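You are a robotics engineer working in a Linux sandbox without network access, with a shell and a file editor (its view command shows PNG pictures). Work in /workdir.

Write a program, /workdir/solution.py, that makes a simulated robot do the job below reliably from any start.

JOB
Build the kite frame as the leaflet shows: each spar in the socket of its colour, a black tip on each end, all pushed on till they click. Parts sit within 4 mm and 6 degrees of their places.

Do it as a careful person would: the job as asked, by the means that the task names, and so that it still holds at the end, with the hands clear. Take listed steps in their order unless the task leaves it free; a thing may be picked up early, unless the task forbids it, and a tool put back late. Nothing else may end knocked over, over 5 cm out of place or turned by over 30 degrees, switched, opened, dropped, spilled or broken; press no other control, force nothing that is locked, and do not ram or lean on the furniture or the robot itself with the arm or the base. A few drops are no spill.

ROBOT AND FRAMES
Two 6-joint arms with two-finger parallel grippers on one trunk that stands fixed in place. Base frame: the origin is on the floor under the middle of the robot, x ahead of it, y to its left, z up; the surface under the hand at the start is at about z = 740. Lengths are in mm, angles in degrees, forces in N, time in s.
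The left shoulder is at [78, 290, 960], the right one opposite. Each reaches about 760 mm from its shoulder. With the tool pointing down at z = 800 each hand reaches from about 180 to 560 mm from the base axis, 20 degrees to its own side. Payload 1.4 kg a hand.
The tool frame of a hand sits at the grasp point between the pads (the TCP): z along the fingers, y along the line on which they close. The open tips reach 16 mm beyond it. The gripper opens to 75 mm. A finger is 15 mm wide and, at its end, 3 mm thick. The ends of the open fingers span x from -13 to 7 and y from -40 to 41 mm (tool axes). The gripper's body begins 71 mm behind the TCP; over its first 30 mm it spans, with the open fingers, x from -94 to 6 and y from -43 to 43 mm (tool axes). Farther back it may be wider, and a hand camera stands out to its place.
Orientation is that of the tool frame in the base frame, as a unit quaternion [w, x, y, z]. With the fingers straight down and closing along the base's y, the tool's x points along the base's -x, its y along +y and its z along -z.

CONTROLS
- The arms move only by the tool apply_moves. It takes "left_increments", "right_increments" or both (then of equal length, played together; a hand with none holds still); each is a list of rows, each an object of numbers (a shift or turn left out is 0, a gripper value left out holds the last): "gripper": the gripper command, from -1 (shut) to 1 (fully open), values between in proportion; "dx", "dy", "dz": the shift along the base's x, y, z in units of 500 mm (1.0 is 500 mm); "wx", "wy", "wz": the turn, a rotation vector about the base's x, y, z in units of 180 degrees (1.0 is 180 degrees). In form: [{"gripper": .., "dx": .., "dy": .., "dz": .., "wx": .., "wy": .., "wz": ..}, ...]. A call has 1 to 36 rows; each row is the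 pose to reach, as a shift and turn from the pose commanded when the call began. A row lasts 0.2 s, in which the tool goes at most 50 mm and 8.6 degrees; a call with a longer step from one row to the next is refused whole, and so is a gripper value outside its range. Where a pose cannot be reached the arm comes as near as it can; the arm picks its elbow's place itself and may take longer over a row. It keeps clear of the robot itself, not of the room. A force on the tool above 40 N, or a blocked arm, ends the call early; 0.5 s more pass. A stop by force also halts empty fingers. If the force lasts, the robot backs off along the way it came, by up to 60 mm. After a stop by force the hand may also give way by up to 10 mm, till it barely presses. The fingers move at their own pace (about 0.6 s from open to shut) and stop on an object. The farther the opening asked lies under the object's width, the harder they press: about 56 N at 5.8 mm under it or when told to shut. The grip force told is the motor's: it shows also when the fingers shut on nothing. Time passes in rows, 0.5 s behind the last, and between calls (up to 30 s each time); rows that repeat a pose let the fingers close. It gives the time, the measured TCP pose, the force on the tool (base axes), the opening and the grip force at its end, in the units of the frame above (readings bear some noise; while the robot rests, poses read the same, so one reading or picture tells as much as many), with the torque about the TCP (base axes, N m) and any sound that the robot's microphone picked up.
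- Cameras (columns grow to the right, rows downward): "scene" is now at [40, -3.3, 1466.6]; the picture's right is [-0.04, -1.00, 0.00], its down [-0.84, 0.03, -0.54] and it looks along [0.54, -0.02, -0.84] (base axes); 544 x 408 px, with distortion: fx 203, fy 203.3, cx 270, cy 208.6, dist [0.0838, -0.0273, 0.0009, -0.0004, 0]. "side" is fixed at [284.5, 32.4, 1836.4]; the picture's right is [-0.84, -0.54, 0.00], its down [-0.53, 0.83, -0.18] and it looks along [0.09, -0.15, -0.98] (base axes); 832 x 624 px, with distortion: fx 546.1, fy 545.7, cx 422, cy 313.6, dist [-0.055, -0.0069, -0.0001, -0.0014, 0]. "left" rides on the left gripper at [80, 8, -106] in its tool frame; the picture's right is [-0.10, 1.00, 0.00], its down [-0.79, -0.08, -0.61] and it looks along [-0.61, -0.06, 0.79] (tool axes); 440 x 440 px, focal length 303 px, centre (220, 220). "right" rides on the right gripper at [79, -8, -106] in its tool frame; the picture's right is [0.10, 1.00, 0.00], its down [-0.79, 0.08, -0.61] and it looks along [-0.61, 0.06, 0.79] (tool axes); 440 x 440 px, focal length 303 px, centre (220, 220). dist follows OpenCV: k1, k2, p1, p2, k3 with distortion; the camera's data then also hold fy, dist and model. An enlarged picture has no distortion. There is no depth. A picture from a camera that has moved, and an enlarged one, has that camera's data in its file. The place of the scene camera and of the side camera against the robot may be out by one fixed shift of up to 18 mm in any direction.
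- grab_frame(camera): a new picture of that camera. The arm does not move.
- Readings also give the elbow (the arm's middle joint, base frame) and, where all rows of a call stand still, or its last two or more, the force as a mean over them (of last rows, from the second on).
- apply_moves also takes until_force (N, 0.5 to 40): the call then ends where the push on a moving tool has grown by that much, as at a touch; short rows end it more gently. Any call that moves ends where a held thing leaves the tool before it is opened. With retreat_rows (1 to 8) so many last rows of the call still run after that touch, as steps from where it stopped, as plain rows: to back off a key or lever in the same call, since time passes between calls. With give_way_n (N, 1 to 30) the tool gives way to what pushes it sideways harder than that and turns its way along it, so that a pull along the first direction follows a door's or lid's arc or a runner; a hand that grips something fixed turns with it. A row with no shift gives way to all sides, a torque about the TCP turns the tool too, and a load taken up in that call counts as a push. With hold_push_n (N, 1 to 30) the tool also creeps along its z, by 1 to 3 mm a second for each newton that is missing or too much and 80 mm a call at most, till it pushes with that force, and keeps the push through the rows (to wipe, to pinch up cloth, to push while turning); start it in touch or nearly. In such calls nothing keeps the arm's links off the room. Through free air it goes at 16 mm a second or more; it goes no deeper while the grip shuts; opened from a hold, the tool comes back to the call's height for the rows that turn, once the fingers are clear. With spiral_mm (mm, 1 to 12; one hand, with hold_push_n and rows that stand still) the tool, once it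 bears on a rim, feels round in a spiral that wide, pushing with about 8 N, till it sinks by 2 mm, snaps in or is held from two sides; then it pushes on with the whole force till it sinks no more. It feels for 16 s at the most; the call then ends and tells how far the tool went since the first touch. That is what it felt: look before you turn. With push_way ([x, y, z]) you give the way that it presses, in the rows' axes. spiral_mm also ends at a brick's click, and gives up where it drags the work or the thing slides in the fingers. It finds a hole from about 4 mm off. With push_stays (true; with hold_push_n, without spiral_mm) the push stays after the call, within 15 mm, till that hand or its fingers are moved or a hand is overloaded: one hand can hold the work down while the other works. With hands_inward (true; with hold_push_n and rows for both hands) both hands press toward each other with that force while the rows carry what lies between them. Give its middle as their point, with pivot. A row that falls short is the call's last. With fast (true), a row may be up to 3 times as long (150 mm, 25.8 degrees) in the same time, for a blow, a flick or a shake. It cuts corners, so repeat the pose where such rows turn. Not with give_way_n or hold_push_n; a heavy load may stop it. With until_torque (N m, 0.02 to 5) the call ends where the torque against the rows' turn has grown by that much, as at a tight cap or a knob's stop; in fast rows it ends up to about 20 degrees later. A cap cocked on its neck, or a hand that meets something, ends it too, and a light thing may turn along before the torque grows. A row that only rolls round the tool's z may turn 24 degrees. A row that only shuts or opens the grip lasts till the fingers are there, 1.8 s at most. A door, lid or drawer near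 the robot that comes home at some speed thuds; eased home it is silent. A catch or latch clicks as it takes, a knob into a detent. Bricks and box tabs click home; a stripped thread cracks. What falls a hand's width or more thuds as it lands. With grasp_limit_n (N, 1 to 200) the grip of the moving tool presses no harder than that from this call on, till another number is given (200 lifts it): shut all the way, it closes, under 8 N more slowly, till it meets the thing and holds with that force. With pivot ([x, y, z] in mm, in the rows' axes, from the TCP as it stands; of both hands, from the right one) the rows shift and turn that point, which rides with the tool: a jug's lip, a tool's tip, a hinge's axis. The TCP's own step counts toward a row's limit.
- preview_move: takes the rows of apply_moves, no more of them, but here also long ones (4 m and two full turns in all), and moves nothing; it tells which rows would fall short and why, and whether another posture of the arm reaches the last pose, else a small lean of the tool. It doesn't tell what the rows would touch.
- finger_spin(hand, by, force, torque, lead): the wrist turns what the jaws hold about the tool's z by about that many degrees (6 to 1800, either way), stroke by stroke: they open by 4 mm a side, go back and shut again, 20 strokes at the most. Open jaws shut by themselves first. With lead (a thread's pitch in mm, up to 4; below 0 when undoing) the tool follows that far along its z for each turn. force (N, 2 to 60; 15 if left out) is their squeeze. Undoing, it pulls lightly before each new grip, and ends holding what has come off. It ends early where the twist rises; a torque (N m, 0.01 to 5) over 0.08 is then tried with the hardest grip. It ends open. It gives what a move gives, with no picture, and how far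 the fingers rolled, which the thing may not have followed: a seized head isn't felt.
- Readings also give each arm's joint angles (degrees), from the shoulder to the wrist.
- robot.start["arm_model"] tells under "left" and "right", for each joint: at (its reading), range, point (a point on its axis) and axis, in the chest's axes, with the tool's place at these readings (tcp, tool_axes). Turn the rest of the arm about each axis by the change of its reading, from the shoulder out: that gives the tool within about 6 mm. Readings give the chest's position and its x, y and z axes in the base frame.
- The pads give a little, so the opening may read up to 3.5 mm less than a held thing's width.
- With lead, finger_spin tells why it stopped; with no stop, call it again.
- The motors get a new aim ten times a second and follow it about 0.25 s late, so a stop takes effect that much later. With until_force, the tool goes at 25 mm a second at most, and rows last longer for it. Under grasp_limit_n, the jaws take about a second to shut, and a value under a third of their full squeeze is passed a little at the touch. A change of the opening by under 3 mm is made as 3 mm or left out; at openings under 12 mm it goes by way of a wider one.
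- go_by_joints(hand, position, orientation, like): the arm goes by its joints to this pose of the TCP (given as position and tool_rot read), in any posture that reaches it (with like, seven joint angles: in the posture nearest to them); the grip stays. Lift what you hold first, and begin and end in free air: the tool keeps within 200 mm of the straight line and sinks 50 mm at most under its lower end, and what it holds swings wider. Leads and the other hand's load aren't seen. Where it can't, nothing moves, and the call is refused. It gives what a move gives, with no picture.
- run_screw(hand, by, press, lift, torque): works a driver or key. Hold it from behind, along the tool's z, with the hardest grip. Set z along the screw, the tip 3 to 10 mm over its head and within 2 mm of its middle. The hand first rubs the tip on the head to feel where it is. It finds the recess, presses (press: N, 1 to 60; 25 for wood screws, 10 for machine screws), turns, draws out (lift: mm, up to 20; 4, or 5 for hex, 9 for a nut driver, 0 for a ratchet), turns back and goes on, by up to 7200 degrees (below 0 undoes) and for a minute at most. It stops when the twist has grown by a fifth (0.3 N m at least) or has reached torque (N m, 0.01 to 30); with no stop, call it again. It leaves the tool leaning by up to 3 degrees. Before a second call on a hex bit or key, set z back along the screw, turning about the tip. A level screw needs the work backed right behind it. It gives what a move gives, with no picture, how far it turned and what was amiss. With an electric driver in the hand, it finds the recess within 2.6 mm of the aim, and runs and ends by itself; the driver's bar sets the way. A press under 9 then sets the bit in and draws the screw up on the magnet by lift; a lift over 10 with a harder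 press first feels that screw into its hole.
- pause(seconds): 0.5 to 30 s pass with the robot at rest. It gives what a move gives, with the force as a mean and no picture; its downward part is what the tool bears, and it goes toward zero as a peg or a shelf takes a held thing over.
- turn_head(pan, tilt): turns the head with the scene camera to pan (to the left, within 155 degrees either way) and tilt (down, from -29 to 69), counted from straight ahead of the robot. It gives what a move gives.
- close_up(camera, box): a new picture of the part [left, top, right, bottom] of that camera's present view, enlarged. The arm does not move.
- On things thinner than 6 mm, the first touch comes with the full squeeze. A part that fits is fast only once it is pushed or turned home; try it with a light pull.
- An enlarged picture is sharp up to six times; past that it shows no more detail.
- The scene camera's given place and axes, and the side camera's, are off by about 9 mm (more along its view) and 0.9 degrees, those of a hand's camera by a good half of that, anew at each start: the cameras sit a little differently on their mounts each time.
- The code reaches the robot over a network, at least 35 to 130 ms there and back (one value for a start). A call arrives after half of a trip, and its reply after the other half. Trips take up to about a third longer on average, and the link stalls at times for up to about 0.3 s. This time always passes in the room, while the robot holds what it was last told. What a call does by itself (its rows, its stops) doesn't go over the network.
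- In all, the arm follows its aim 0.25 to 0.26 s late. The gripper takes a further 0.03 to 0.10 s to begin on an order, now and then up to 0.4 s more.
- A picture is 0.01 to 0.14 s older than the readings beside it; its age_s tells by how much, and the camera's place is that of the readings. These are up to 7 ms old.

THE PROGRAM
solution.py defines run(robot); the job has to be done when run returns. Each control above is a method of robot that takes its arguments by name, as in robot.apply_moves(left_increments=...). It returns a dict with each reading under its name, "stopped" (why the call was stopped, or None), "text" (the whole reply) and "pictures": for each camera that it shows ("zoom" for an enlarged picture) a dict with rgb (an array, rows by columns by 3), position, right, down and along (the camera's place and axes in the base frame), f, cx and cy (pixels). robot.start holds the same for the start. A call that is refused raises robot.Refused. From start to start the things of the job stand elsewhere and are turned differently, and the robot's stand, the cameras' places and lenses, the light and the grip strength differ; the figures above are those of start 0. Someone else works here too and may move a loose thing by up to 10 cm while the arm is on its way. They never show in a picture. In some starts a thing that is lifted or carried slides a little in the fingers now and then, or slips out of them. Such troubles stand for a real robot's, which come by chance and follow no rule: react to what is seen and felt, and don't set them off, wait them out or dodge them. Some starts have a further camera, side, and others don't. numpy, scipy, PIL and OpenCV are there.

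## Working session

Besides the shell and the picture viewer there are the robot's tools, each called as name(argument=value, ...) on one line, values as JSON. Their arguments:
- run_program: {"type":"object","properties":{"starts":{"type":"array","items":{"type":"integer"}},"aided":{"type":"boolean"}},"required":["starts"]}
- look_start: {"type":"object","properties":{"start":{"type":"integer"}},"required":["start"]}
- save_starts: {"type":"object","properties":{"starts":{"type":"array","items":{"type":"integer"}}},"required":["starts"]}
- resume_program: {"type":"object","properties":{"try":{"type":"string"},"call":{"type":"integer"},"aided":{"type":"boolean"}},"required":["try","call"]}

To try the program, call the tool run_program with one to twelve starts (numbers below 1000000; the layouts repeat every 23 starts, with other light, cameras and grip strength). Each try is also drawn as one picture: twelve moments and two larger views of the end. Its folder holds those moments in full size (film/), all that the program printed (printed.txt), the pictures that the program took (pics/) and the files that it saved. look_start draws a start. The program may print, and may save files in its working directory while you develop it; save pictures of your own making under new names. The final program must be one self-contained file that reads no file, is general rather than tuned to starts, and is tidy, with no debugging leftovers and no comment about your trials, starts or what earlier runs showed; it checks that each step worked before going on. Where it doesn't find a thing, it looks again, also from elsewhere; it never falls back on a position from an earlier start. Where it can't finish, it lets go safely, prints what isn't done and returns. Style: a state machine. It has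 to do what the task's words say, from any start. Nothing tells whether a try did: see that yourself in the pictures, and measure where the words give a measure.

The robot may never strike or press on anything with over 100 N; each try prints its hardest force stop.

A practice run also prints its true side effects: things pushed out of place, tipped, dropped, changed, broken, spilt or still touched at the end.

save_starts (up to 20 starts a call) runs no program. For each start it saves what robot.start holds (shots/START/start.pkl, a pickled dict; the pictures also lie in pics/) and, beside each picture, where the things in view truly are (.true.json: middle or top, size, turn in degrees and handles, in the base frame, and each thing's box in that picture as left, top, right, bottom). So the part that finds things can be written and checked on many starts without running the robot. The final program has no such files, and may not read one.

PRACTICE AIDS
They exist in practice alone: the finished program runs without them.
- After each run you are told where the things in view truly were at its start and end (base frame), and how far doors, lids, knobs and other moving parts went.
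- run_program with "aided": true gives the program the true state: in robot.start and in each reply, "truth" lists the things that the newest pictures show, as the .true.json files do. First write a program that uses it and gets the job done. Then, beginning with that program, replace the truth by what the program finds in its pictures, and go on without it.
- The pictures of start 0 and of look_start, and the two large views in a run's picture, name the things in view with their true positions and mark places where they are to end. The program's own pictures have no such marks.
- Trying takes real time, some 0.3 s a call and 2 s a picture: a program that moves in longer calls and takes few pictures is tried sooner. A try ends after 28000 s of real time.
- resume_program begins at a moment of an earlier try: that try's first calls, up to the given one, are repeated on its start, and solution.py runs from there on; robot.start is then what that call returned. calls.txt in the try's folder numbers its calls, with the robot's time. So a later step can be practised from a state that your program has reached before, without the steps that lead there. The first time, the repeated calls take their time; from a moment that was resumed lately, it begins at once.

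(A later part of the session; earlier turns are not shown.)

```bash
cd /workdir/dev; grep -n "nearest\|within_limits" [a-l]_*.py; cat b_body.py g_motion.py
```

```text
a_kin.py:138:    def joints(self, T, nearest=False):
a_kin.py:139:        """Joint angles with the elbow up; unless the nearest will do, not a number out of reach."""
a_kin.py:150:        bend = np.where((np.abs(cosine) <= 1) | nearest, np.arccos(np.clip(cosine, -1, 1)), np.nan)
a_kin.py:166:    """Degrees left to the nearest joint limit."""
a_kin.py:171:def within_limits(q, degrees):
d_shapes.py:56:    nearest, kinds = np.full(len(rays), np.inf), np.full(len(rays), 'nothing')
d_shapes.py:64:            hit = (enter < np.where(slope > 0, reach, np.inf).min(1)) & (enter < nearest)
d_shapes.py:65:            nearest[hit], kinds[hit] = enter[hit], kind
d_shapes.py:66:    return kinds, nearest
f_find.py:83:        """For each cell the distance to the nearest rest, table edge or one of the balls."""
g_motion.py:25:        self.q = self.arm.joints(self.T, nearest=True)
g_motion.py:92:        nearest = int(length(np.array([q for q, _ in tree]), target).argmin())
g_motion.py:93:        part = advance(tree[nearest][0], target)
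g_motion.py:95:            tree.append((tree[nearest][0] + part * (target - tree[nearest][0]), nearest))
g_motion.py:198:        self.play({hand: [within_limits(row, 0.3) for row in rows]})
g_motion.py:207:                waypoints.append(within_limits(hand.arm.joints(T, nearest=True), 1))
g_motion.py:214:        goal = hand.arm.joints(T, nearest=True)
g_motion.py:215:        onward = hand.arm.joints(beyond, nearest=True) - goal
g_motion.py:224:        goal, body, other = within_limits(hand.arm.joints(T, nearest=True), 4), hand.body(), self.other(hand)
k_job.py:46:    def nearest(self, name, hand):
k_job.py:65:        self.part, self.user = self.nearest(colour if sort == 'spar' else sort, self.fitter), self.fitter
k_job.py:67:            frame = self.nearest('cross', self.holder)
l_fit.py:90:        aims = [hand.arm.joints(shift(*(way * distance * (i + 1) / count)) @ start, nearest=True) for i in range(count)]
l_fit.py:114:        return hand.arm.joints(pose(R, pivot - R @ pivot) @ hand.T, nearest=True) - hand.q

# ------------------------------------------------------------ robot's body
TABLE_Z = 740.0
CLUTTER_Z = TABLE_Z + 40  # nothing that lies on the table stands higher
STIFFNESS = np.array([80.0, 80.0, 80.0, 10.0, 10.0, 10.0]) * 1000  # N mm per radian
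FINGER_END = 16.0
FINGER_APEX = np.array([5.5, 2.0, 15.7])  # the point of a finger that its camera sees highest


def hand_balls(opening, side):
    """Balls (x, y, z, radius) in the tool frame that cover the fingers, the gripper and its camera."""
    half = opening / 2
    finger = np.array([[2, 2, 11, 5], [-3, 3, 0, 9], [-2, 6, -14, 9], [-19, 5, -13, 8], [-7, 13, -33, 14],
                       [-32, 11, -33, 13], [-58, 14, -46, 13], [-83, 14, -52, 13], [-8, 18, -52, 14]], float)
    finger[:, 1] += half
    body = [[x, y, -65, 21] for x in (-79, -44, -9) for y in (-28, 0, 28)]
    body += [[-44, 0, -95, 33], [-44, 0, -125, 33], [-82, 0, -90, 19]]
    body += [[x, 6 * side, -114, 9] for x in (5, 25, 45, 62)] + [[87, 9 * side, -114, 20]]
    return np.vstack([finger, finger * [1, -1, 1, 1], body])


def link_balls(arm, q):
    """Balls over the links of an arm, the wrist's first."""
    shoulder, elbow, wrist, hand, _ = arm.chain(q)
    fifth = (axis_turns(2, q[..., 0]) @ axis_turns(1, q[..., 1] + q[..., 2] + q[..., 3]))[..., 0]
    balls = [(hand, 42), (hand - 42 * fifth, 38), (hand + 30 * fifth, 36), ((hand + wrist) / 2, 45), (wrist, 48)]
    balls += [(wrist + (elbow - wrist) * part, 45) for part in (0.2, 0.4, 0.6, 0.8)] + [(elbow, 58)]
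    balls += [(elbow + (shoulder - elbow) * part, 48) for part in (0.25, 0.5, 0.75, 1.0)]
    return np.stack([np.concatenate([p, np.full(p.shape[:-1] + (1,), float(r))], -1) for p, r in balls], -2)


def carry(T, balls):
    """Balls given in a frame, placed by one pose or by a stack of poses."""
    centres = np.einsum('...ij,nj->...ni', T[..., :3, :3], balls[:, :3]) + T[..., None, :3, 3]
    return np.concatenate([centres, np.broadcast_to(balls[:, 3:], centres.shape[:-1] + (1,))], -1)


def ball_gap(a, b):
    """Smallest gap between two sets of balls (or stacks of sets)."""
    squares = ((a[..., :3] ** 2).sum(-1)[..., :, None] + (b[..., :3] ** 2).sum(-1)[..., None, :]
               - 2 * a[..., :3] @ np.swapaxes(b[..., :3], -1, -2))
    gaps = np.sqrt(np.maximum(squares, 0)) - a[..., :, None, 3] - b[..., None, :, 3]
    return gaps.min((-1, -2))


# ------------------------------------------------------------ planning moves
LEVERS = np.array([450.0, 450.0, 400.0, 250.0, 220.0, 150.0])  # mm of travel per radian of each joint
FRONT_X, NEAREST_WALL = 700.0, 480.0
PLATE_X, PLATE_Z = 158.0, 865.0  # the front and the top of the plate that carries the arms
POSTS = np.array([[60.0, 300, 70], [60, -300, 70], [0, 0, 55]])  # x, y and radius of the robot's columns


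class Hand:
    """One arm: what it reads, what it was last told, and what it carries."""

    def __init__(self, name, start):
        joints = np.array(start['arm_model'][name]['point'])
        self.name, self.arm = name, Arm(np.add(start['chest position'], [*joints[0, :2], joints[1, 2]]))
        self.read(start)
        self.mount = inverse(self.T) @ View(start['pictures'][name], TABLE_TINT).T
        self.camera_error, self.wall = np.zeros(3), NEAREST_WALL
        self.aim, self.lead, self.opening = self.q, np.zeros(6), self.width
        self.load, self.load_pose, self.working = None, None, False  # working: the load is held fit for fitting

    def read(self, reply):
        w, x, y, z = reply[self.name + '_tool_rot']
        self.T = pose(Rotation.from_quat([x, y, z, w]).as_matrix(), reply[self.name + '_position'])
        self.q = self.arm.joints(self.T, nearest=True)
        self.width = reply[self.name + '_gripper_width']

    def increments(self, rows):
        """Rows of joint angles as the robot takes them: shifts and turns from the pose last told."""
        told, units = self.arm.tool(self.aim), np.repeat([500, np.pi], 3)
        return [dict(zip(('dx', 'dy', 'dz', 'wx', 'wy', 'wz'), (difference(T, told) / units).tolist()),
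                     gripper=min(self.opening / 37.5 - 1, 1.0)) for T in self.arm.tool(np.array(rows))]

    def body(self):
        load = None if self.load is None else carry(self.load_pose, self.load.balls())
        return Body(self, max(self.width, self.opening), load)

    def fingers(self):
        return finger_shape(self.width), self.T

    def push(self, force, point):
        """How far the joints' aims must lead for the tool to push with that force at that point."""
        twist = np.cross(point - self.T[:3, 3], force)
        return self.arm.jacobian(self.q).T @ np.concatenate([force, twist]) / STIFFNESS


class Body:
    """An arm with its hand and load, covered by balls that allow for the error of the readings."""

    def __init__(self, hand, opening, load=None):
        self.arm, self.side, self.wall = hand.arm, SIDE[hand.name], hand.wall
        self.balls = hand_balls(opening, self.side)
        self.far = len(self.balls) - 1  # the camera and the load can meet the hand's own arm
        if load is not None:
            self.balls = np.vstack([self.balls, load])
        self.balls[:, 3] += 0.07 * np.linalg.norm(self.balls[:, :3], axis=1)

    def at(self, q):
        """The balls of hand and load, those of the links, and the line that the robot itself keeps clear."""
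        _, elbow, wrist, hand, T = self.arm.chain(q)
        line = np.stack([elbow, (elbow + wrist) / 2, (elbow + 3 * wrist) / 4, wrist, hand], -2)
        return carry(T, self.balls), link_balls(self.arm, q), np.concatenate([line, 0 * line[..., :1]], -1)

    def margins(self, q, other):
        """What is left to the clutter, the leaflet, the walls, the robot and the joints' limits; `other` is from at()."""
        room, q = joint_room(q), np.nan_to_num(q)
        own, links, line = self.at(q)
        x, y, z, r = np.moveaxis(np.concatenate([own, links[..., :10, :]], -2), -1, 0)
        posts = np.linalg.norm(own[..., None, :2] - POSTS[:, :2], axis=-1) - POSTS[:, 2] - own[..., 3:]
        return np.stack([(z - r).min(-1) - CLUTTER_Z, FRONT_X - (x + r).max(-1),
                         (np.where(y * self.side > 0, self.wall, NEAREST_WALL) - np.abs(y) - r).min(-1),
                         np.minimum(x - r + 120, np.maximum(x - r - PLATE_X, z - r - PLATE_Z)).min(-1), posts.min((-1, -2)),
                         ball_gap(own[..., self.far:, :], links[..., 5:, :]),
                         ball_gap(np.concatenate([own, links], -2), np.concatenate(other[:2], -2)) - 8,
                         ball_gap(line, other[2]) - 170, 4 * (room - 3)], -1)


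def plan_path(body, start, goal, other, random):
    """Joint waypoints from start to goal that keep their margins, or None; grows a tree from each end."""
    least = np.minimum(body.margins(np.array([start, goal]), other).min(0), 0) - 2

    def length(a, b):
        return np.linalg.norm((a - b) * LEVERS, axis=-1)

    def advance(a, b):
        """How far the straight way from a to b is clear, from 0 to 1."""
        parts = np.linspace(0, 1, int(length(a, b) / 14) + 2)
        clear = (body.margins(a + parts[:, None] * (b - a), other) >= least).all(1)
        return 1.0 if clear.all() else parts[max(clear.argmin() - 2, 0)]

    def grow(tree, target):
        nearest = int(length(np.array([q for q, _ in tree]), target).argmin())
        part = advance(tree[nearest][0], target)
        if part > 0:
            tree.append((tree[nearest][0] + part * (target - tree[nearest][0]), nearest))
        return part

    def branch(tree):
        nodes, index = [], len(tree) - 1
        while index is not None:
            q, index = tree[index]
            nodes.append(q)
        return nodes

    if advance(start, goal) == 1:
        return [goal]
    trees = [[(start, None)], [(goal, None)]]
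    for attempt in range(700):
        first, second = trees[attempt % 2], trees[1 - attempt % 2]
        target = start + random.random() * (goal - start) + random.normal(size=6) * min(60 + attempt, 300) / LEVERS
        if grow(first, target) > 0 and grow(second, first[-1][0]) == 1:
            break
    else:
        return None
    path = branch(trees[0])[::-1] + branch(trees[1])[1:]
    for _ in range(25):
        i, j = sorted(random.integers(len(path) - 1, size=2))
        a, b = (path[k] + random.random() * (path[k + 1] - path[k]) for k in (i, j))
        if i < j and advance(a, b) == 1:
            path[i + 1:j + 1] = [a, b]
    return path[1:]


def joint_rows(arm, start, waypoints, stride):
    """Waypoints with so many points between them that no row goes farther than `stride` mm or 8 degrees."""
    rows = []
    for a, b in zip([start] + list(waypoints), waypoints):
        poses = arm.tool(np.linspace(a, b, 9))
        distance, angle = np.max([pose_gap(A, B) for A, B in zip(poses, poses[1:])], axis=0) * 8
        rows += list(np.linspace(a, b, int(max(distance / stride, angle / 8)) + 2)[1:])
    return rows


# ------------------------------------------------------------ driving the robot
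DEAD_BAND = np.radians([0.25, 0.8, -1.0, 0.5, 0.4, 0.5])
WOBBLE = (3, -2.6, 2.2, -1.9, 1.6, -1.3, 1, -0.7, 0.4, 0)  # a dying shake that works the friction out of the joints
SHIVER = (2, -1.7, 1.4, -1.1, 0.8, -0.5, 0)
TREMOR = (1.3, -1.3, 1, -0.7, 0)  # gentle enough for the end of a long spar
EASE = (0.35, 0.6, 0.8, 0.93, 1, 1)
FIRM_GRIP, LOOSE_GRIP = 200, 4


class Trouble(Exception):
    """A step has not worked."""


class Rig:
    """The robot: moves in joint space, and pictures as views."""

    def __init__(self, robot):
        self.robot, self.random = robot, np.random.default_rng(1)
        self.heard = []  # 1 for each joint that has clicked home, -1 for each that has popped out
        self.hands = {name: Hand(name, robot.start) for name in SIDE}
        self.tints = {name: table_tint(picture) for name, picture in robot.start['pictures'].items()}
        self.fixed = {name: View(picture, self.tints[name]) for name, picture in robot.start['pictures'].items()
                      if name not in SIDE}

    def other(self, hand):
        return self.hands[OTHER[hand.name]]

    def play(self, paths, strict=True, **options):
        """Plays rows of joint angles for one or both hands; tells whether all of them were reached."""
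        whole, count = True, max(len(rows) for rows in paths.values())
        for first in range(0, count, 36):
            chunks = {hand: rows[first:first + 36] for hand, rows in paths.items()}
            moves = {hand.name + '_increments': hand.increments(rows) for hand, rows in chunks.items()}
            reply = self.robot.apply_moves(**moves, **options)
            for sounds in re.findall(r'heard: .*', reply['text']):
                self.heard += [-1 if sound == 'pop' else 1 for sound in re.findall(r'snap|click|pop', sounds)]
            for hand in self.hands.values():
                hand.read(reply)
            short = [int(row) for numbers in re.findall(r'as the arm can: row ([\d, ]+)', reply['text'])
                     for row in numbers.split(',')]
            for hand, rows in chunks.items():
                hand.aim = rows[min(short) - 1] if short and len(paths) > 1 else rows[-1]  # two hands stop at a short row
                astray = pose_gap(hand.arm.tool(hand.aim), hand.T)[0] > 70
                if reply['stopped'] or astray or (len(paths) == 1 and len(rows) in short):
                    hand.aim, hand.lead = hand.q, np.zeros(6)
            whole &= not (reply['stopped'] or short)
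            if strict and not whole:
                raise Trouble(f"a move was cut short: {reply['stopped'] or 'out of reach'}")
            if any(hand.load and hand.width < 2 for hand in self.hands.values()):
                raise Trouble('a part has slipped from the fingers')
            if reply['stopped']:
                break
        return whole

    def ramp(self, stages, count):
        """Takes both hands' aims through the stages, in `count` even rows to each; tells whether nothing stopped them."""
        aims = {hand: [hand.aim] + [stage[hand] for stage in stages] for hand in stages[0]}
        return self.play({hand: np.vstack([np.linspace(a, b, count + 1)[1:] for a, b in zip(way, way[1:])])
                          for hand, way in aims.items()}, strict=False)

    def follow(self, hand, waypoints, stride, shake, learn):
        """Goes through joint waypoints and shakes in at the last; `learn` is how much of the miss to make up for."""
        rows = joint_rows(hand.arm, hand.aim, [q + hand.lead for q in waypoints], stride)
        rows += joint_rows(hand.arm, rows[-1], [rows[-1] + size * DEAD_BAND for size in shake], 48)
        self.play({hand: [within_limits(row, 0.3) for row in rows]})
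        hand.lead = hand.lead + learn * (waypoints[-1] - hand.q)

    def slide(self, hand, *poses, stride=20, shake=(), learn=0.0, slack=4.0):
        """Moves the tool in straight lines through the poses, which it may miss by `slack` mm for want of reach."""
        waypoints = []
        for A, B in zip((hand.arm.tool(hand.aim - hand.lead),) + poses, poses):
            count = int(max(np.divide(pose_gap(A, B), (stride, 6)))) + 1
            for T in (blend(A, B, (i + 1) / count) for i in range(count)):
                waypoints.append(within_limits(hand.arm.joints(T, nearest=True), 1))
                if pose_gap(hand.arm.tool(waypoints[-1]), T)[0] > slack:
                    raise Trouble('a pose is out of reach')
        self.follow(hand, waypoints, 1.2 * stride, shake, learn)

    def close_in(self, hand, T, beyond):
        """Comes to a pose from behind, so that each joint's friction is taken up for going on toward `beyond`."""
        goal = hand.arm.joints(T, nearest=True)
        onward = hand.arm.joints(beyond, nearest=True) - goal
        slack = np.sign(onward) * np.abs(DEAD_BAND)
        back, end = goal + hand.lead - 2 * slack - 0.7 * onward, goal + hand.lead + slack
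        rows = joint_rows(hand.arm, hand.aim, [back, back], 25) + [back + part * (end - back) for part in EASE]
        self.play({hand: rows})
        hand.lead = hand.lead + 0.85 * (goal - hand.q)

    def travel(self, hand, T, settle=False):
        """Takes the tool through free air to a pose."""
        goal, body, other = within_limits(hand.arm.joints(T, nearest=True), 4), hand.body(), self.other(hand)
        other, path = other.body().at(other.q), None
        if body.margins(goal, other)[2:].min() > -18:
            path = plan_path(body, hand.aim - hand.lead, goal, other, self.random)
        if path is None:
            raise Trouble('there is no clear way')
        self.follow(hand, path, 40, WOBBLE if settle else (), 0.8 * settle)

    def grip(self, hand, opening, force=FIRM_GRIP):
        hand.opening = opening
        self.play({hand: [hand.aim] * 2}, grasp_limit_n=force)

    def covers(self, margin):
        """Balls over both arms and their loads."""
        balls = np.vstack([balls for hand in self.hands.values() for balls in hand.body().at(hand.q)[:2]])
        return balls + [0, 0, 0, margin]

    def close_up(self, camera, box):
        picture = self.robot.close_up(camera=camera, box=[int(edge) for edge in box])['pictures']['zoom']
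        hand = self.hands.get(camera)
        return View(picture, self.tints[camera], hand.T[:3, :3] @ hand.camera_error if hand else (0, 0, 0))

    def look(self, hand, balls=None):
        """A picture of a hand's camera, enlarged as far as it still shows the balls."""
        if balls is None:
            picture = self.robot.grab_frame(camera=hand.name)['pictures'][hand.name]
            return View(picture, self.tints[hand.name], hand.T[:3, :3] @ hand.camera_error)
        whole = View(self.robot.start['pictures'][hand.name], TABLE_TINT)
        points = place(inverse(hand.T @ shift(*hand.camera_error) @ hand.mount), balls[:, :3])
        pixels, reach = whole.project(points), whole.f * balls[:, 3:] / np.maximum(points[:, 2:], 30)
        low, high = (pixels - reach).min(0).clip(0, whole.size), (pixels + reach).max(0).clip(0, whole.size)
        side = int(np.clip((high - low).max(), 100, whole.size.min()))
        corner = np.round((low + high - side) / 2).clip(0, whole.size - side)
        return self.close_up(hand.name, [*corner, *(corner + side)])
```

```bash
cd /workdir/dev; cat h_plans.py
```

```text
# ------------------------------------------------------- grasps and postures
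Grasp = collections.namedtuple('Grasp', 'T opening width lead')


def grasp_at(point, yaw, pitch, below, opening, width, lead=(0, 0, 0), roll=0.0):
    """A grasp at a point of a part, the fingers ending `below` mm under it; a pitch below 0 reaches farther."""
    sine, cosine = np.sin(np.radians(pitch)), np.cos(np.radians(pitch))
    depth = FINGER_END - (below - max(-5 * sine, 6 * sine)) / cosine
    axes = turn(EZ, yaw) @ turn(EX, roll) @ DOWN @ turn(EY, pitch)
    return Grasp(pose(axes, point) @ shift(-2, 0, -depth), opening, width, shift(*lead))


# The grasps for fitting. Plug and mouth point to the camera's side, and the fingers are pressed onto the
# table or the hub, so that the depth of the grasp is known; the lead allows for their sliding as they press.
WORKING = {'cross': grasp_at([0, 0, 18], 0, 0, 8, 26, 7.0, (0, 0, -4.5)),
           'spar': grasp_at([42, 0, 0], 0, 15, 4.8, 24, 4.8, (-3, 0, -4.5)),
           'tip': grasp_at([10, 0, 0], 0, 10, 7, 30, 12.8, (-3.5, 0, -4.5))}


def fetching_grasps(name, aside):
    """The grasps that take a part from its rest, each with its cost; `aside` shifts them along a spar."""
    for pitch, roll, yaw in itertools.product((10, 0, -10, -20, -28, -35, -41, -47), (0, 10, -10, 20, -20), (0, 180)):
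        cost = abs(pitch) / 3 + abs(roll) * 0.7
        if name == 'cross' and roll == 0:
            yield cost, grasp_at([0, 0, 18], yaw, pitch, 8, 26, 7.0, (0, 0, -2))
        elif name in SPAR_LENGTH:
            along = BETWEEN_RIBS[name] + aside + (3 if yaw else -3)
            yield cost + yaw / 18, grasp_at([along, 0, 0], yaw, pitch, 7.5, 24, 4.8, roll=roll)
        elif name == 'tip':
            yield cost, grasp_at([13, 0, 0], yaw + 90, pitch, 6.5, 42, 25.0 + abs(roll) / 15, roll=roll)
            yield cost + 15, grasp_at([10, 0, 0], yaw, pitch, 5, 26, 12.8, roll=roll)


def laying(T, width):
    """The grasp by which a part is laid down; a flat one is raised a little, to keep the camera off the table."""
    return Grasp(T @ pose(turn(EY, max(0.0, -38 - np.degrees(np.arcsin(T[2, 0]))))), width + 18, width, shift())


def approach(sort, T, grasp):
    """The tool's poses for a far look, a near look and the grasp itself; T may be a stack."""
    far = grasp.T.copy()
    far[:3, 3] = SORTS[sort].middle - far[:3, :3] @ [5, 0, 100]
    return T @ far, T @ grasp.lead @ grasp.T @ shift(z=-25), T @ grasp.lead @ grasp.T


def way_out(body, T):
    """From a tool pose at the table: straight up, on until clear of all clutter, and back from the leaflet."""
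    x, _, z, r = carry(T, body.balls).T
    inward = 20 * unit((body.arm.base - T[:3, 3])[:2]) * (joint_room(body.arm.joints(shift(z=60) @ T)) < 15)
    up = shift(*inward, max(40.0, CLUTTER_Z + 6 - (z - r).min())) @ T
    return shift(z=14) @ T, up, shift(x=min(0.0, FRONT_X - (x + r).max() - inward[0])) @ up


def way_back(T):
    """From a tool pose at the table, with open fingers: off the part, then up."""
    return T @ shift(z=-25), shift(z=45) @ T @ shift(z=-25)


def spare(body, tools, other):
    """For stacks of tool poses at the table: the degrees left in the joints, or -90 where the arm does not fit."""
    q = body.arm.joints(tools)
    camera = carry(tools, body.balls[body.far:body.far + 1])[..., 0, :]
    fits = (body.margins(q, other)[..., 2:].min(-1) >= 0) & (camera[..., 2] - camera[..., 3] > TABLE_Z)
    return np.where(fits, joint_room(q), -90.0)


def pick_spare(hand, part, grasp, other):
    tools = approach(part.sort, part.T, grasp)
    body = Body(hand, grasp.opening)
    return spare(body, np.array(tools + way_out(body, tools[2])), other).min()


def plan_lay(table, distances, part, uses):
    """The best bare spot for a part: its score and pose, or None. A use is (hand, grasp, the other arm)."""
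    x, y, yaw = np.meshgrid(np.arange(200, 640, 20), np.arange(-480, 481, 20), np.radians(np.arange(0, 360, 15)))
    poses = np.tile(shift(z=TABLE_Z + SORTS[part.sort].lying), (x.size, 1, 1))
    poses[:, :3, :3], poses[:, 0, 3], poses[:, 1, 3] = axis_turns(2, yaw.ravel()), x.ravel(), y.ravel()
    score = np.zeros(len(poses))
    for hand, grasp, _ in uses:
        joints = np.min([joint_room(hand.arm.joints(T)) for T in approach(part.sort, poses, grasp)[::2]], axis=0)
        poses, score = poses[joints > 7], (score + np.minimum(joints, 25))[joints > 7]
    room = table.room(distances, carry(poses, part.balls()))
    for hand, grasp, _ in uses:
        room = np.minimum(room, table.room(distances, carry(poses @ grasp.T, Body(hand, grasp.opening).balls)) + 5)
    score += np.minimum(room, 45) + 0.2 * np.minimum(room, 80)
    for batch in np.array_split(np.argsort(-score)[:3000], 30):
        good = room[batch] > -12
        for hand, grasp, other in uses:
            body = Body(hand, grasp.opening, carry(inverse(grasp.T), part.balls()))
            far, _, tool = approach(part.sort, poses[batch], grasp)
            good &= (spare(body, tool, other) > 7) & (spare(body, shift(z=70) @ tool, other) > 5)
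            for T in (far, *way_back(tool)):
                good &= spare(Body(hand, grasp.opening), T, other) > 4
        if good.any():
            return score[batch[good.argmax()]], poses[batch[good.argmax()]]
    return None


YAWS = (0, 40, -40, 80, -80)


def viewpoint(hand, spot, distance, other, aside=0, yaws=YAWS):
    """A tool pose from which the hand's camera sees a spot, as steeply as the reach allows, or None."""
    azimuth = np.degrees(np.arctan2(*(spot - hand.arm.base)[1::-1]))
    for pitch, yaw in itertools.product(range(10, -51, -10), yaws):
        R = turn(EZ, azimuth + yaw) @ DOWN @ turn(EY, pitch)
        T = pose(R, spot - R @ [aside, 0, distance])
        q = hand.arm.joints(T)
        if joint_room(q) > 8 and Body(hand, 75).margins(q, other).min() >= 0:
            return T
    return None


# Postures in which the two arms, the frame and the part keep clear of each other, for the left hand holding
# the frame: the hub's place, the yaw, pitch and roll of the seat, and the right hand's roll about the seat.
POSTURES = {('spar', 'yellow'): (487, 186, 840, -91, -29, 0, 85),
            ('spar', 'blue'): (315, 18, 843, -32, -4, -51, 98),
            ('spar', 'green'): (350, 115, 903, -52, -25, -18, 61),
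            ('spar', 'red'): (315, 14, 931, -24, -7, -57, 109),
            ('tip', 'yellow'): (489, 199, 919, -94, -21, 12, 72),
            ('tip', 'blue'): (302, 250, 873, -53, -19, -16, 51),
            ('tip', 'green'): (315, 125, 912, -52, -26, -16, 55),
            ('tip', 'red'): (300, -35, 940, -31, 2, -63, 107)}
# The push aims `rise` mm over the hub's middle, toward the fin, so that the frame does not turn in the fingers.
Seating = collections.namedtuple('Seating', 'depth forces rise shake')
SEATING = {'spar': Seating(PLUG_LENGTH, (19, 23, 26), 0, SHIVER), 'tip': Seating(TIP_DEPTH, (23, 26, 26), 9, TREMOR)}
BACK = shift(z=-55)
FRAME_PARK = pose(turn(EZ, 35), (330, 305, 845))


def posture(sort, colour):
    """The frame's pose for a step, and that of the part when it just meets its seat."""
    *hub, yaw, pitch, roll, part_roll = POSTURES[sort, colour]
    frame = pose(turn(EZ, yaw) @ turn(EY, pitch) @ turn(EX, roll) @ turn(EZ, -SOCKET_YAW[colour]), hub)
    return frame, frame @ seat_in_frame(sort, colour) @ pose(turn(EX, part_roll))


def parking(hand):
    """Where a hand waits, out of the other's way and the cameras'."""
    if hand.name == 'left' and hand.load and hand.load.sort == 'cross':
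        return FRAME_PARK @ WORKING['cross'].T
    side = SIDE[hand.name]
    return pose(turn(EZ, -10 * side) @ DOWN, (250, 400 * side, 960))
```

```bash
cd /workdir/dev; cat k_job.py
```

```text
# ----------------------------------------------------------- the state machine
class Job:
    """Each state is a method that does one step, checks it and gives the next state.

    The left hand holds the frame by its fin and the right hand fits the parts. A part that cannot be taken
    in its working grasp where it lies is first laid on the bare table, turned to suit that grasp.
    """
    PATIENCE = 14  # troubles that one step of the leaflet may have

    def __init__(self, robot):
        self.rig, self.table = Rig(robot), TableMap()
        self.holder, self.fitter = self.rig.hands['left'], self.rig.hands['right']
        self.loose, self.fitted, self.troubles, self.scans = [], [], 0, 0
        self.uncalibrated = list(self.rig.hands.values())
        self.part = self.user = self.hand = self.grasp = None  # what is fetched, for which hand, by which, and how
        self.seat, self.misses = None, 0  # the seat's pose in the holding hand, and how often the part has missed it
        self.earlier = 0  # how many sounds had been heard when the last part was picked up

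    def run(self):
        state = self.survey
        while state and self.troubles < self.PATIENCE:
            try:
                state = state()
            except (Trouble, self.rig.robot.Refused) as trouble:
                print(f'{state.__name__}: {trouble}')
                state, self.troubles = self.recover, self.troubles + 1
        if state:
            self.give_up()
        self.finish()

    # .......................................................... what is left to do
    @property
    def steps(self):
        return [step for step in LEAFLET if step not in self.fitted]

    def wanted(self):
        """How many parts of each name are still to be taken from the table."""
        names = collections.Counter(['cross'] + [colour if sort == 'spar' else sort for sort, colour in self.steps])
        return names - collections.Counter(hand.load.name for hand in self.rig.hands.values() if hand.load)

    def missing(self):
        return self.wanted() - collections.Counter(part.name for part in self.loose)

    def nearest(self, name, hand):
        """The loose part of that name that the hand gets most easily."""
        return min((part for part in self.loose if part.name == name), default=None,
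                   key=lambda part: self.reach(hand, part) - 500 * part.laid)

    @staticmethod
    def reach(hand, part):
        return np.linalg.norm((part.spot - hand.arm.base)[:2])

    def choose(self):
        for hand in (self.fitter, self.holder):
            if hand.load and not (hand.working and self.holder.load):
                self.hand, self.user = hand, self.holder if hand.load.sort == 'cross' else self.fitter
                return self.lay
        if not self.steps:
            return self.put_down if self.holder.load else None
        if self.holder.load and self.fitter.load:
            return self.present
        sort, colour = self.steps[0]
        self.part, self.user = self.nearest(colour if sort == 'spar' else sort, self.fitter), self.fitter
        if not self.holder.load:
            frame = self.nearest('cross', self.holder)
            beyond = [part for part in self.loose if part.name != 'cross' and part.name in self.wanted() and not part.laid
                      and (part.awkward or self.reach(self.fitter, part) > max(self.reach(self.holder, part), 520))]
            self.part, self.user = (beyond[0], self.fitter) if beyond and frame and frame.known else (frame, self.holder)
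        if self.part is None:
            raise Trouble('a part is missing')
        return self.plan if self.part.known else self.inspect

    # ............................................................. finding the parts
    def park(self, hand):
        distance, angle = pose_gap(hand.T, parking(hand))
        if distance > 30 or angle > 8:
            self.rig.travel(hand, parking(hand))

    def parked(self, hand, with_frame=False):
        """The balls of an arm as it waits, with its present load or with the whole frame."""
        if with_frame:
            body = Body(hand, 7, carry(inverse(WORKING['cross'].T), frame_balls(LEAFLET)))
            return body.at(hand.arm.joints(FRAME_PARK @ WORKING['cross'].T))
        return hand.body().at(hand.arm.joints(parking(hand)))

    def covers(self, margin):
        """Balls over all that hides the table or is known not to be a new find."""
        known = [carry(part.T, part.balls()) + [0, 0, 0, 14] for part in self.loose if part.known and part.fitted]
        return np.vstack([self.rig.covers(margin)] + known)

    def note(self, views):
        """Adds the missing parts that the views of one camera show to the list of loose parts."""
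        before, missing = list(self.loose), self.missing()
        for view in views:
            for name, spot in sightings(view, self.covers(0)):
                apart = [np.linalg.norm(part.spot - spot) - (38 if part in before or name != 'tip' else 12)
                         for part in self.loose if part.name == name]
                if name in missing and min(apart, default=1) > 0 and (name != 'tip' or recognise(view, name, spot, 10)):
                    self.loose.append(Part(name, spot, self.fitted if name == 'cross' else []))

    def survey(self):
        """Searches the table through the fixed cameras, in enlarged tiles."""
        for hand in self.rig.hands.values():
            self.park(hand)
        self.loose = [part for part in self.loose if part.known]
        for camera, whole in self.rig.fixed.items():
            pixels = whole.project(place(inverse(whole.T), self.table.points[8:-8, 12:-12]))
            pixels = pixels[whole.inside(pixels)]
            size = np.round(whole.size * min(1, 0.8 * whole.f / np.linalg.norm(whole.T[:3, 3] - (450, 0, TABLE_Z))))
            low, high = pixels.min(0), np.maximum(pixels.max(0) - size, pixels.min(0))
            counts = np.ceil((high - low) / (0.8 * size)).astype(int) + 1
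            views = []
            for corner in itertools.product(*map(np.linspace, low, high, counts)):
                corner = np.minimum(np.round(corner), whole.size - size)
                if ((pixels > corner + 0.1 * size) & (pixels < corner + 0.9 * size)).all(1).any():
                    views.append(self.rig.close_up(camera, [*corner, *(corner + size)]))
                    self.table.update(camera, views[-1], self.rig.covers(30))
            self.note(views)
            if not self.missing():
                break
        return self.calibrate if self.uncalibrated else self.scan

    def calibrate(self):
        """Finds each hand camera's true place from the fingertips, seen against the bare table."""
        hand, distances = self.uncalibrated[0], self.distances()
        reach = np.linalg.norm(self.table.points - hand.arm.base, axis=-1)
        score = distances - 0.3 * np.abs(reach - 470) + self.rig.random.normal(size=reach.shape) * 10 * self.troubles
        spot = self.table.points.reshape(-1, 3)[score.argmax()]
        for distance in (130, 230, 180):  # each puts the hand's shadow elsewhere
            T = viewpoint(hand, spot, distance, self.parked(self.rig.other(hand)), 25 - 0.7 * distance)
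            error = None if T is None else camera_error(self.visit(hand, T), hand.T, hand.width)
            if error is not None:
                hand.camera_error = error
                self.park(self.uncalibrated.pop(0))
                return self.calibrate if self.uncalibrated else self.scan
        raise Trouble('the fingertips are not seen clearly')

    def scan(self):
        """Looks for what the fixed cameras have missed with the hands' cameras, patch by patch."""
        patches = [np.array([x, way * y, LYING_Z]) for x, way in ((400, -1), (600, 1)) for y in (-400, -140, 140, 400)]
        for _ in patches:
            if not self.missing():
                break
            spot, self.scans = patches[self.scans % len(patches)], self.scans + 1
            hand, T = self.spectator(spot, 210, self.holder if spot[1] > 0 else self.fitter)
            if hand:
                self.note([self.visit(hand, T)])
        if self.missing() and self.holder.load:
            return self.put_down
        return self.choose

    def spectator(self, spot, distance, preferred):
        """An empty hand that can look at a spot, and its pose for that; after each trouble it looks from elsewhere."""
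        distance, yaws = distance + 35 * (self.troubles % 3), np.roll(YAWS, -self.troubles)
        for hand in (preferred, self.rig.other(preferred)):
            T = None if hand.load else viewpoint(hand, spot, distance, self.parked(self.rig.other(hand)), yaws=yaws)
            if T is not None:
                return hand, T
        return None, None

    def visit(self, hand, T):
        self.park(self.rig.other(hand))
        hand.opening = 75
        self.rig.travel(hand, T)
        return self.rig.look(hand)

    def inspect(self):
        """Goes near a part to see exactly where and how it lies."""
        part = self.part
        for hand in self.rig.hands.values():  # things lie well clear of the walls
            hand.wall = np.clip(SIDE[hand.name] * part.spot[1] + 130, hand.wall, NEAREST_WALL + 120)
        nearer = min(self.rig.hands.values(), key=lambda hand: self.reach(hand, part) - 120 * (hand is self.user))
        hand, T = self.spectator(part.spot, 130, nearer)
        if hand is None and self.holder.load:
            part.laid, part.awkward = False, True
            return self.put_down
        self.loose.remove(part)
        if hand is None:
            raise Trouble(f'the {part.name} cannot be looked at')
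        others = [other.spot for other in self.loose if other.known and other.name == part.name]
        spots = [spot for name, spot in sightings(self.visit(hand, T), self.covers(0)) if name == part.name
                 and all(np.linalg.norm(spot - other) > 25 for other in others)]
        fits = []
        for spot in sorted(spots, key=lambda spot: np.linalg.norm(spot - part.spot))[:2] + [part.spot]:
            view = self.rig.look(hand, np.array([[*spot, SORTS[part.sort].radius + 30]]))
            fits += filter(None, [recognise(view, part.name, spot, 40, [hand.fingers()])])
            if fits and fits[-1].support > BEYOND_DOUBT:
                break
        if not fits:
            raise Trouble(f'the {part.name} is not where it was seen')
        part.T, part.known, part.laid = upright(part.sort, max(fits, key=lambda fit: fit.support).T), True, False
        self.loose = [part] + [other for other in self.loose if other.known or not part.explains(other)]
        return self.choose

    # ...................................................... picking up and laying down
    def distances(self, without=None):
        balls = [carry(part.T, part.balls()) if part.known else np.array([[*part.spot, SORTS[part.sort].radius + 12]])
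                 for part in self.loose if part is not without]
        return self.table.distances(np.vstack(balls + [np.zeros((0, 4))]))

    def lay_plan(self, hand, part, grasp, user):
        uses = [(hand, grasp, self.parked(self.rig.other(hand)))]
        if user:
            uses.append((user, WORKING[part.sort], self.parked(self.rig.other(user), user is self.fitter)))
        return plan_lay(self.table, self.distances(part), part, uses)

    def plan(self):
        """Chooses the hand and the grasp: the working grasp if it can be had, else one to move the part with."""
        part, user = self.part, self.user
        if part.sort == 'cross' or (part.laid and self.holder.load):
            self.hand, self.grasp = user, WORKING[part.sort]
            if pick_spare(user, part, self.grasp, self.parked(self.rig.other(user))) > 4:
                return self.pick
        options, self.troubles = [], self.troubles + part.laid
        for hand in (hand for hand in self.rig.hands.values() if not hand.load):
            other = self.parked(self.rig.other(hand))
            for cost, grasp in fetching_grasps(part.name, (0, -5, 5)[part.fumbles % 3]):
                room = pick_spare(hand, part, grasp, other)
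                if room > 4:
                    cost += 6 * (hand is not user) + 5 * min(part.fumbles, 3) * self.rig.random.normal()
                    options.append((cost - min(room, 22), hand, grasp))
        plans = []
        for cost, hand, grasp in sorted(options, key=lambda option: option[0]):
            plan = self.lay_plan(hand, part, laying(grasp.T, grasp.width), user)
            plans += [(cost - plan[0], hand, grasp)] if plan else []
            if len(plans) == 4:
                break
        if plans:
            _, self.hand, self.grasp = min(plans, key=lambda plan: plan[0])
            return self.pick
        if self.holder.load:
            part.laid, part.awkward = False, True
            return self.put_down
        part.known = False
        raise Trouble(f'no hand can take the {part.name}')

    def locate(self, hand, part, spread):
        """Corrects the pose of a part that lies in front of the hand; gives how far off it was, or None."""
        before, sort = part.T, SORTS[part.sort]
        view = self.rig.look(hand, np.array([[*part.spot, sort.radius + spread]]))
        guesses = [before] + [before @ END_FOR_END] * (part.sort == 'tip')
        fit = max((track(view, SHAPES[part.name], guess, spread, 14, [hand.fingers()]) for guess in guesses),
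                  key=lambda fit: fit.support)
        if fit.support < SURE:
            return None
        part.T = upright(part.sort, fit.T)
        if part.T[:3, 0] @ before[:3, 0] < 0 and self.grasp is not WORKING[part.sort]:
            self.grasp, before = self.grasp._replace(T=END_FOR_END @ self.grasp.T), before @ END_FOR_END
        return pose_gap(before, part.T)

    def pick(self):
        rig, hand, part, grasp = self.rig, self.hand, self.part, self.grasp
        self.park(rig.other(hand))
        hand.opening, part.fumbles = grasp.opening, part.fumbles + 1
        far = approach(part.sort, part.T, grasp)[0]
        rig.travel(hand, far, settle=True)
        for spread in (32, 12, 10, 10):
            gap, grasp = self.locate(hand, part, spread), self.grasp
            if gap is None or gap[1] > 25:
                rig.slide(hand, far)
                part.known = gap is not None
                raise Trouble(f'the {part.name} does not lie as expected')
            if spread < 32 and gap[0] < 6:
                break
            rig.slide(hand, approach(part.sort, part.T, grasp)[1], shake=WOBBLE, learn=0.6)
        _, near, tool = approach(part.sort, part.T, grasp)
        free = grasp is not WORKING[part.sort]  # the fingers end in the air, where friction may leave them short
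        rig.slide(hand, tool, stride=6, shake=SHIVER, learn=0.8 * free)
        if free and pose_gap(hand.T, tool)[0] > 2.5:
            rig.slide(hand, tool, shake=SHIVER)
        rig.grip(hand, 0)
        if abs(hand.width - grasp.width) > 2.2:
            width = hand.width
            rig.grip(hand, grasp.opening)
            rig.slide(hand, near, far)
            part.known = False
            raise Trouble(f'the fingers stopped at {width} mm on the {part.name}')
        self.loose.remove(part)
        part.fumbles, self.earlier = 0, len(rig.heard)
        hand.load, hand.load_pose, hand.working = part, inverse(grasp.T), not free
        lifted, up, back = way_out(hand.body(), tool)
        rig.slide(hand, lifted, stride=6)
        rig.slide(hand, up, back, slack=20)
        return self.choose

    def put_down(self):
        self.troubles += 1
        self.hand, self.user = self.holder, self.holder if self.steps else None
        return self.lay

    def lay(self):
        """Lays the hand's load on a bare spot where the hand that needs it next can take it."""
        rig, hand, part = self.rig, self.hand, self.hand.load
        self.park(rig.other(hand))
        for camera, whole in rig.fixed.items():
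            self.table.update(camera, rig.close_up(camera, [0, 0, *whole.size]), rig.covers(30))
        grasp = laying(inverse(hand.load_pose), hand.width)
        plan = self.lay_plan(hand, part, grasp, self.user) or self.lay_plan(hand, part, grasp, None)
        if plan is None:
            raise Trouble(f'there is no room for the {part.name}')
        tool = plan[1] @ grasp.T
        lifted, up, _ = way_out(hand.body(), tool)
        rig.travel(hand, up, settle=True)
        if part.fitted:  # held loosely, the frame settles on the table without bending its joints
            rig.slide(hand, shift(z=28) @ tool, stride=14)
            rig.grip(hand, 0, LOOSE_GRIP)
            rig.slide(hand, shift(z=-8) @ tool, stride=3)
        else:
            rig.slide(hand, lifted, stride=14)
            rig.slide(hand, shift(z=-5) @ tool, stride=4, shake=SHIVER)
        part.T, part.laid, hand.load = plan[1], True, None
        self.loose.append(part)
        rig.grip(hand, grasp.opening)
        rig.slide(hand, *way_back(tool), stride=14)
        return self.survey if self.missing() and part.sort == 'cross' else self.choose
```

```bash
cd /workdir/dev; cat l_fit.py
```

```text
    # ................................................................. fitting a part
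    def gauge(self, hand, view=None, spread=8):
        """Sees how the load sits in the fingers; tells whether that is still near its working grasp."""
        part, T, first = hand.load, hand.T @ hand.load_pose, view is None
        sort, meant = SORTS[part.sort], inverse(WORKING[part.sort].T)
        view = view or self.rig.look(hand, np.array([[*place(T, sort.middle), sort.radius + spread]]))
        fit = track(view, SHAPES[part.name], T, spread, spread, [hand.fingers()])
        if fit.support < SURE:
            return False
        seen = inverse(hand.T) @ fit.T
        if part.sort == 'tip':  # the grasp tells its distance and its tilt better than a picture
            known = blend(meant, seen, 0.4) if first else hand.load_pose
            seen = levelled(seen, known, place(inverse(hand.T), view.T[:3, 3]))
        hand.load_pose = seen
        return np.linalg.norm(seen[:3, 3] - meant[:3, 3]) < 10 and angle_between(seen[:3, 0], meant[:3, 0]) < 15

    def seat_pose(self):
        return self.holder.T @ self.seat

    def gap(self):
        """The part's origin as seen from its seat: along the axis and across it."""
        return place(inverse(self.seat_pose()), (self.fitter.T @ self.fitter.load_pose)[:3, 3])

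    def eye(self):
        """The way from the seat's axis to the fitting hand's camera, in the seat's frame."""
        return unit(place(inverse(self.seat_pose()) @ self.fitter.T, self.fitter.mount[:3, 3]) * (0, 1, 1))

    def lined_up(self, along, aside=(0, 0, 0)):
        """The tool pose that has the part on the seat's axis, that far in front of the seat."""
        seat, part = self.seat_pose(), self.fitter.T @ self.fitter.load_pose
        aligned = pose(swing(part[:3, 0], seat[:3, 0]) @ part[:3, :3], place(seat, along * EX + aside))
        return aligned @ inverse(self.fitter.load_pose)

    def sight(self, spread, tilt, apart=True):
        """Measures the seat, and the part too while they are apart, in one picture of the fitting hand."""
        hand, step, seat = self.fitter, self.steps[0], self.seat_pose()
        sort = SORTS[step[0]]
        view = self.rig.look(hand, np.array([[*place(hand.T @ hand.load_pose, sort.middle / 2), sort.radius * 0.7],
                                             [*place(seat, -20 * EX), 24 + spread]]))
        if apart and not self.gauge(hand, view, 4):
            raise Trouble('the part has shifted in the fingers')
        frame = seat @ inverse(seat_in_frame(*step))
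        others = [hand.fingers(), (SHAPES[hand.load.name], hand.T @ hand.load_pose),
                  (finger_shape(self.holder.width), frame @ inverse(self.holder.load_pose))]
        name, expected = ('cross', frame) if step[0] == 'spar' else ('end', seat)
        fit = track(view, SHAPES[name], expected, spread, tilt, others)
        if fit.support < SURE * (1 if step[0] == 'spar' else 0.8):  # one side of a spar is often lost in glare
            raise Trouble('the seat is not seen')
        found = fit.T @ inverse(expected) @ seat if step[0] == 'spar' else between_sides(view, fit.T, others)
        self.seat = inverse(self.holder.T) @ found

    def present(self):
        """Holds the frame out, and brings the part to where its camera sees the seat."""
        rig, holder, fitter, step = self.rig, self.holder, self.fitter, self.steps[0]
        for hand in (fitter, holder):
            if not self.gauge(hand):
                hand.working = False
                raise Trouble(f'the {hand.load.name} does not sit right in the fingers')
        frame, part = posture(*step)
        held = frame @ inverse(holder.load_pose)
        if holder.body().margins(holder.arm.joints(held), fitter.body().at(fitter.q))[6:8].min() < 25:
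            self.park(fitter)
        rig.travel(holder, held, settle=True)
        part = holder.T @ inverse(held) @ part @ shift(-PLUG_LENGTH if step[0] == 'spar' else 8)
        rig.travel(fitter, part @ inverse(fitter.load_pose) @ BACK, settle=True)
        self.seat = holder.load_pose @ seat_in_frame(*step)
        self.sight(40 if step[0] == 'spar' else 50, 14)
        rig.slide(fitter, self.lined_up(20) @ BACK, self.lined_up(20), stride=14)
        rig.close_in(fitter, self.lined_up(14), self.lined_up(2))
        return self.align

    def align(self):
        """Steers the part onto the seat's axis. After a miss it aims nearer or farther, which a picture tells least."""
        for attempt in range(8):
            self.sight(8 if attempt else 22, 4)
            aside = self.eye() * (0, 2.5, -2.5, 5, -5)[self.misses % 5]
            gap, part = self.gap() - aside, self.fitter.T @ self.fitter.load_pose
            if (attempt and gap[0] < 10 and np.hypot(*gap[1:]) < 0.9 + 0.15 * attempt
                    and angle_between(part[:3, 0], self.seat_pose()[:3, 0]) < 2 + 0.3 * attempt):
                return self.insert
            self.rig.close_in(self.fitter, self.lined_up(7, aside), self.lined_up(-5, aside))
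        raise Trouble('the part does not settle in line')

    def creep(self, distance, stride, shaking=True):
        """Moves the part along the seat's axis in steps, shaking after each so that nothing sticks."""
        hand, count = self.fitter, int(np.ceil(abs(distance) / stride))
        start, way = hand.arm.tool(hand.aim), self.seat_pose()[:3, 0]
        shake = (0, *SEATING[hand.load.sort].shake * shaking)
        aims = [hand.arm.joints(shift(*(way * distance * (i + 1) / count)) @ start, nearest=True) for i in range(count)]
        self.rig.play({hand: [aim + size * DEAD_BAND for aim in aims for size in shake]}, strict=False)

    def insert(self):
        """Slides the part in without force; it has to stop at the seat's depth, and to be seen on its axis."""
        depth = SEATING[self.fitter.load.sort].depth
        self.creep(-self.gap()[0] - 11, 3, shaking=False)
        self.creep(-12, 6)
        if -depth - 5 < self.gap()[0] < -depth / 2:
            self.sight(14, 4, apart=False)
            if np.hypot(*self.gap()[1:]) < 4.5:
                return self.press
        self.misses += 1
        if self.misses % 5 == 0:
            raise Trouble('the part does not find its seat')
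        self.creep(34, 17)
        return self.align

    def straightening(self, tilt):
        """The change of the fitting arm's joints that turns the seated part to lean by `tilt` toward its camera."""
        hand, seat = self.fitter, self.seat_pose()
        part = hand.T @ hand.load_pose
        R = swing(part[:3, 0], seat[:3, :3] @ unit(EX + np.radians(tilt) * self.eye()))
        pivot = place(part, SEATING[hand.load.sort].depth / 2 * EX)
        return hand.arm.joints(pose(R, pivot - R @ pivot) @ hand.T, nearest=True) - hand.q

    def press(self):
        """Both hands push toward each other, each time at another angle, until all that was loose has clicked."""
        holder, fitter, step, before = self.holder, self.fitter, self.steps[0], self.gap()
        for force, tilt in zip(SEATING[step[0]].forces, (0, -3, 3)):
            seat, part = holder.T @ holder.load_pose @ seat_in_frame(*step), fitter.T @ fitter.load_pose
            lean = seat[:3, 2] * SEATING[step[0]].rise / np.linalg.norm(seat_in_frame(*step)[:3, 3])
            rest = {holder: holder.aim, fitter: fitter.aim + self.straightening(tilt)}
            peak = {holder: rest[holder] + holder.push(force * (seat[:3, 0] - lean), seat[:3, 3]),
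                    fitter: rest[fitter] + fitter.push(force * (lean - part[:3, 0]), part[:3, 3])}
            if not self.rig.ramp([peak, rest], 2 + force // 3):
                self.rig.ramp([rest], 2 + force // 3)
            if sum(self.rig.heard) > len(self.fitted):
                return self.release
            if np.hypot(*(self.gap() - before)[1:]) > 5:  # the frame gives way to the side
                break
        sounds = self.rig.heard[self.earlier:]
        if sum(sounds) > 0:  # what is still loose has popped out earlier, on another spar
            return self.release
        self.rig.ramp([{hand: hand.q + hand.lead for hand in (holder, fitter)}], 3)
        if sounds[-1:] == [-1]:  # the spar has popped from its socket, and a pull would draw it out
            self.troubles += 1
            return self.press
        raise Trouble('the part has not clicked')

    def release(self):
        hand = self.fitter
        self.fitted.append(self.steps[0])
        self.troubles, self.misses, self.seat = 0, 0, None
        opening, hand.load = WORKING[hand.load.sort].opening, None
        self.rig.grip(hand, opening)
        self.rig.slide(hand, hand.T @ BACK, stride=12)
        self.park(hand)
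        return self.choose

    # ....................................................... troubles, and the end
    def recover(self):
        """Notes what has slipped out, and takes the hands away from the frame and the table."""
        rig, fitter = self.rig, self.fitter
        hands = (fitter, self.holder)
        for hand in hands:
            if hand.load and hand.width < 2:
                part, hand.load = hand.load, None
                part.T, part.known, part.laid = hand.T @ hand.load_pose, False, False
                part.T[2, 3] += LYING_Z - part.spot[2]
                self.loose.append(part)
            elif hand.load:
                rig.grip(hand, 0)
        if self.seat is not None:
            for _ in range(3):
                if fitter.load and self.holder.load and self.gap()[0] < 6 and np.hypot(*self.gap()[1:]) < 25:
                    self.creep(max(20, 14 - self.gap()[0]), 10)
            self.seat = None
            rig.slide(fitter, fitter.T @ BACK, stride=12, slack=40)
            self.park(fitter)
        for hand in hands:
            if hand.body().margins(hand.q, hand.body().at(hand.q))[0] < -5:
                rig.slide(hand, *way_out(hand.body(), hand.T), slack=40)
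        return self.survey if self.missing() else self.calibrate if self.uncalibrated else self.choose

    def give_up(self):
        """Lays down what the hands hold, as well as can be done."""
        for step in (self.recover, *[self.lay] * 4):
            self.hand, self.user = self.fitter if self.fitter.load else self.holder, None
            try:
                if self.hand.load or step == self.recover:
                    step()
            except (Trouble, self.rig.robot.Refused) as trouble:
                print(f'while letting go: {trouble}')

    def finish(self):
        for hand in self.rig.hands.values():
            try:
                self.park(hand)
            except (Trouble, self.rig.robot.Refused) as trouble:
                print(f'the {hand.name} hand is not parked: {trouble}')
        undone = [f'{colour} spar' if sort == 'spar' else f'tip of the {colour} spar' for sort, colour in self.steps]
        undone += ['a joint that has popped out or not been heard to click'] * (sum(self.rig.heard) < len(self.fitted))
        undone += [f'laying down the {hand.load.name}' for hand in self.rig.hands.values() if hand.load]
        print('Not done: ' + ', '.join(undone) if undone else 'The kite frame is built.')


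def run(robot):
    Job(robot).run()
```

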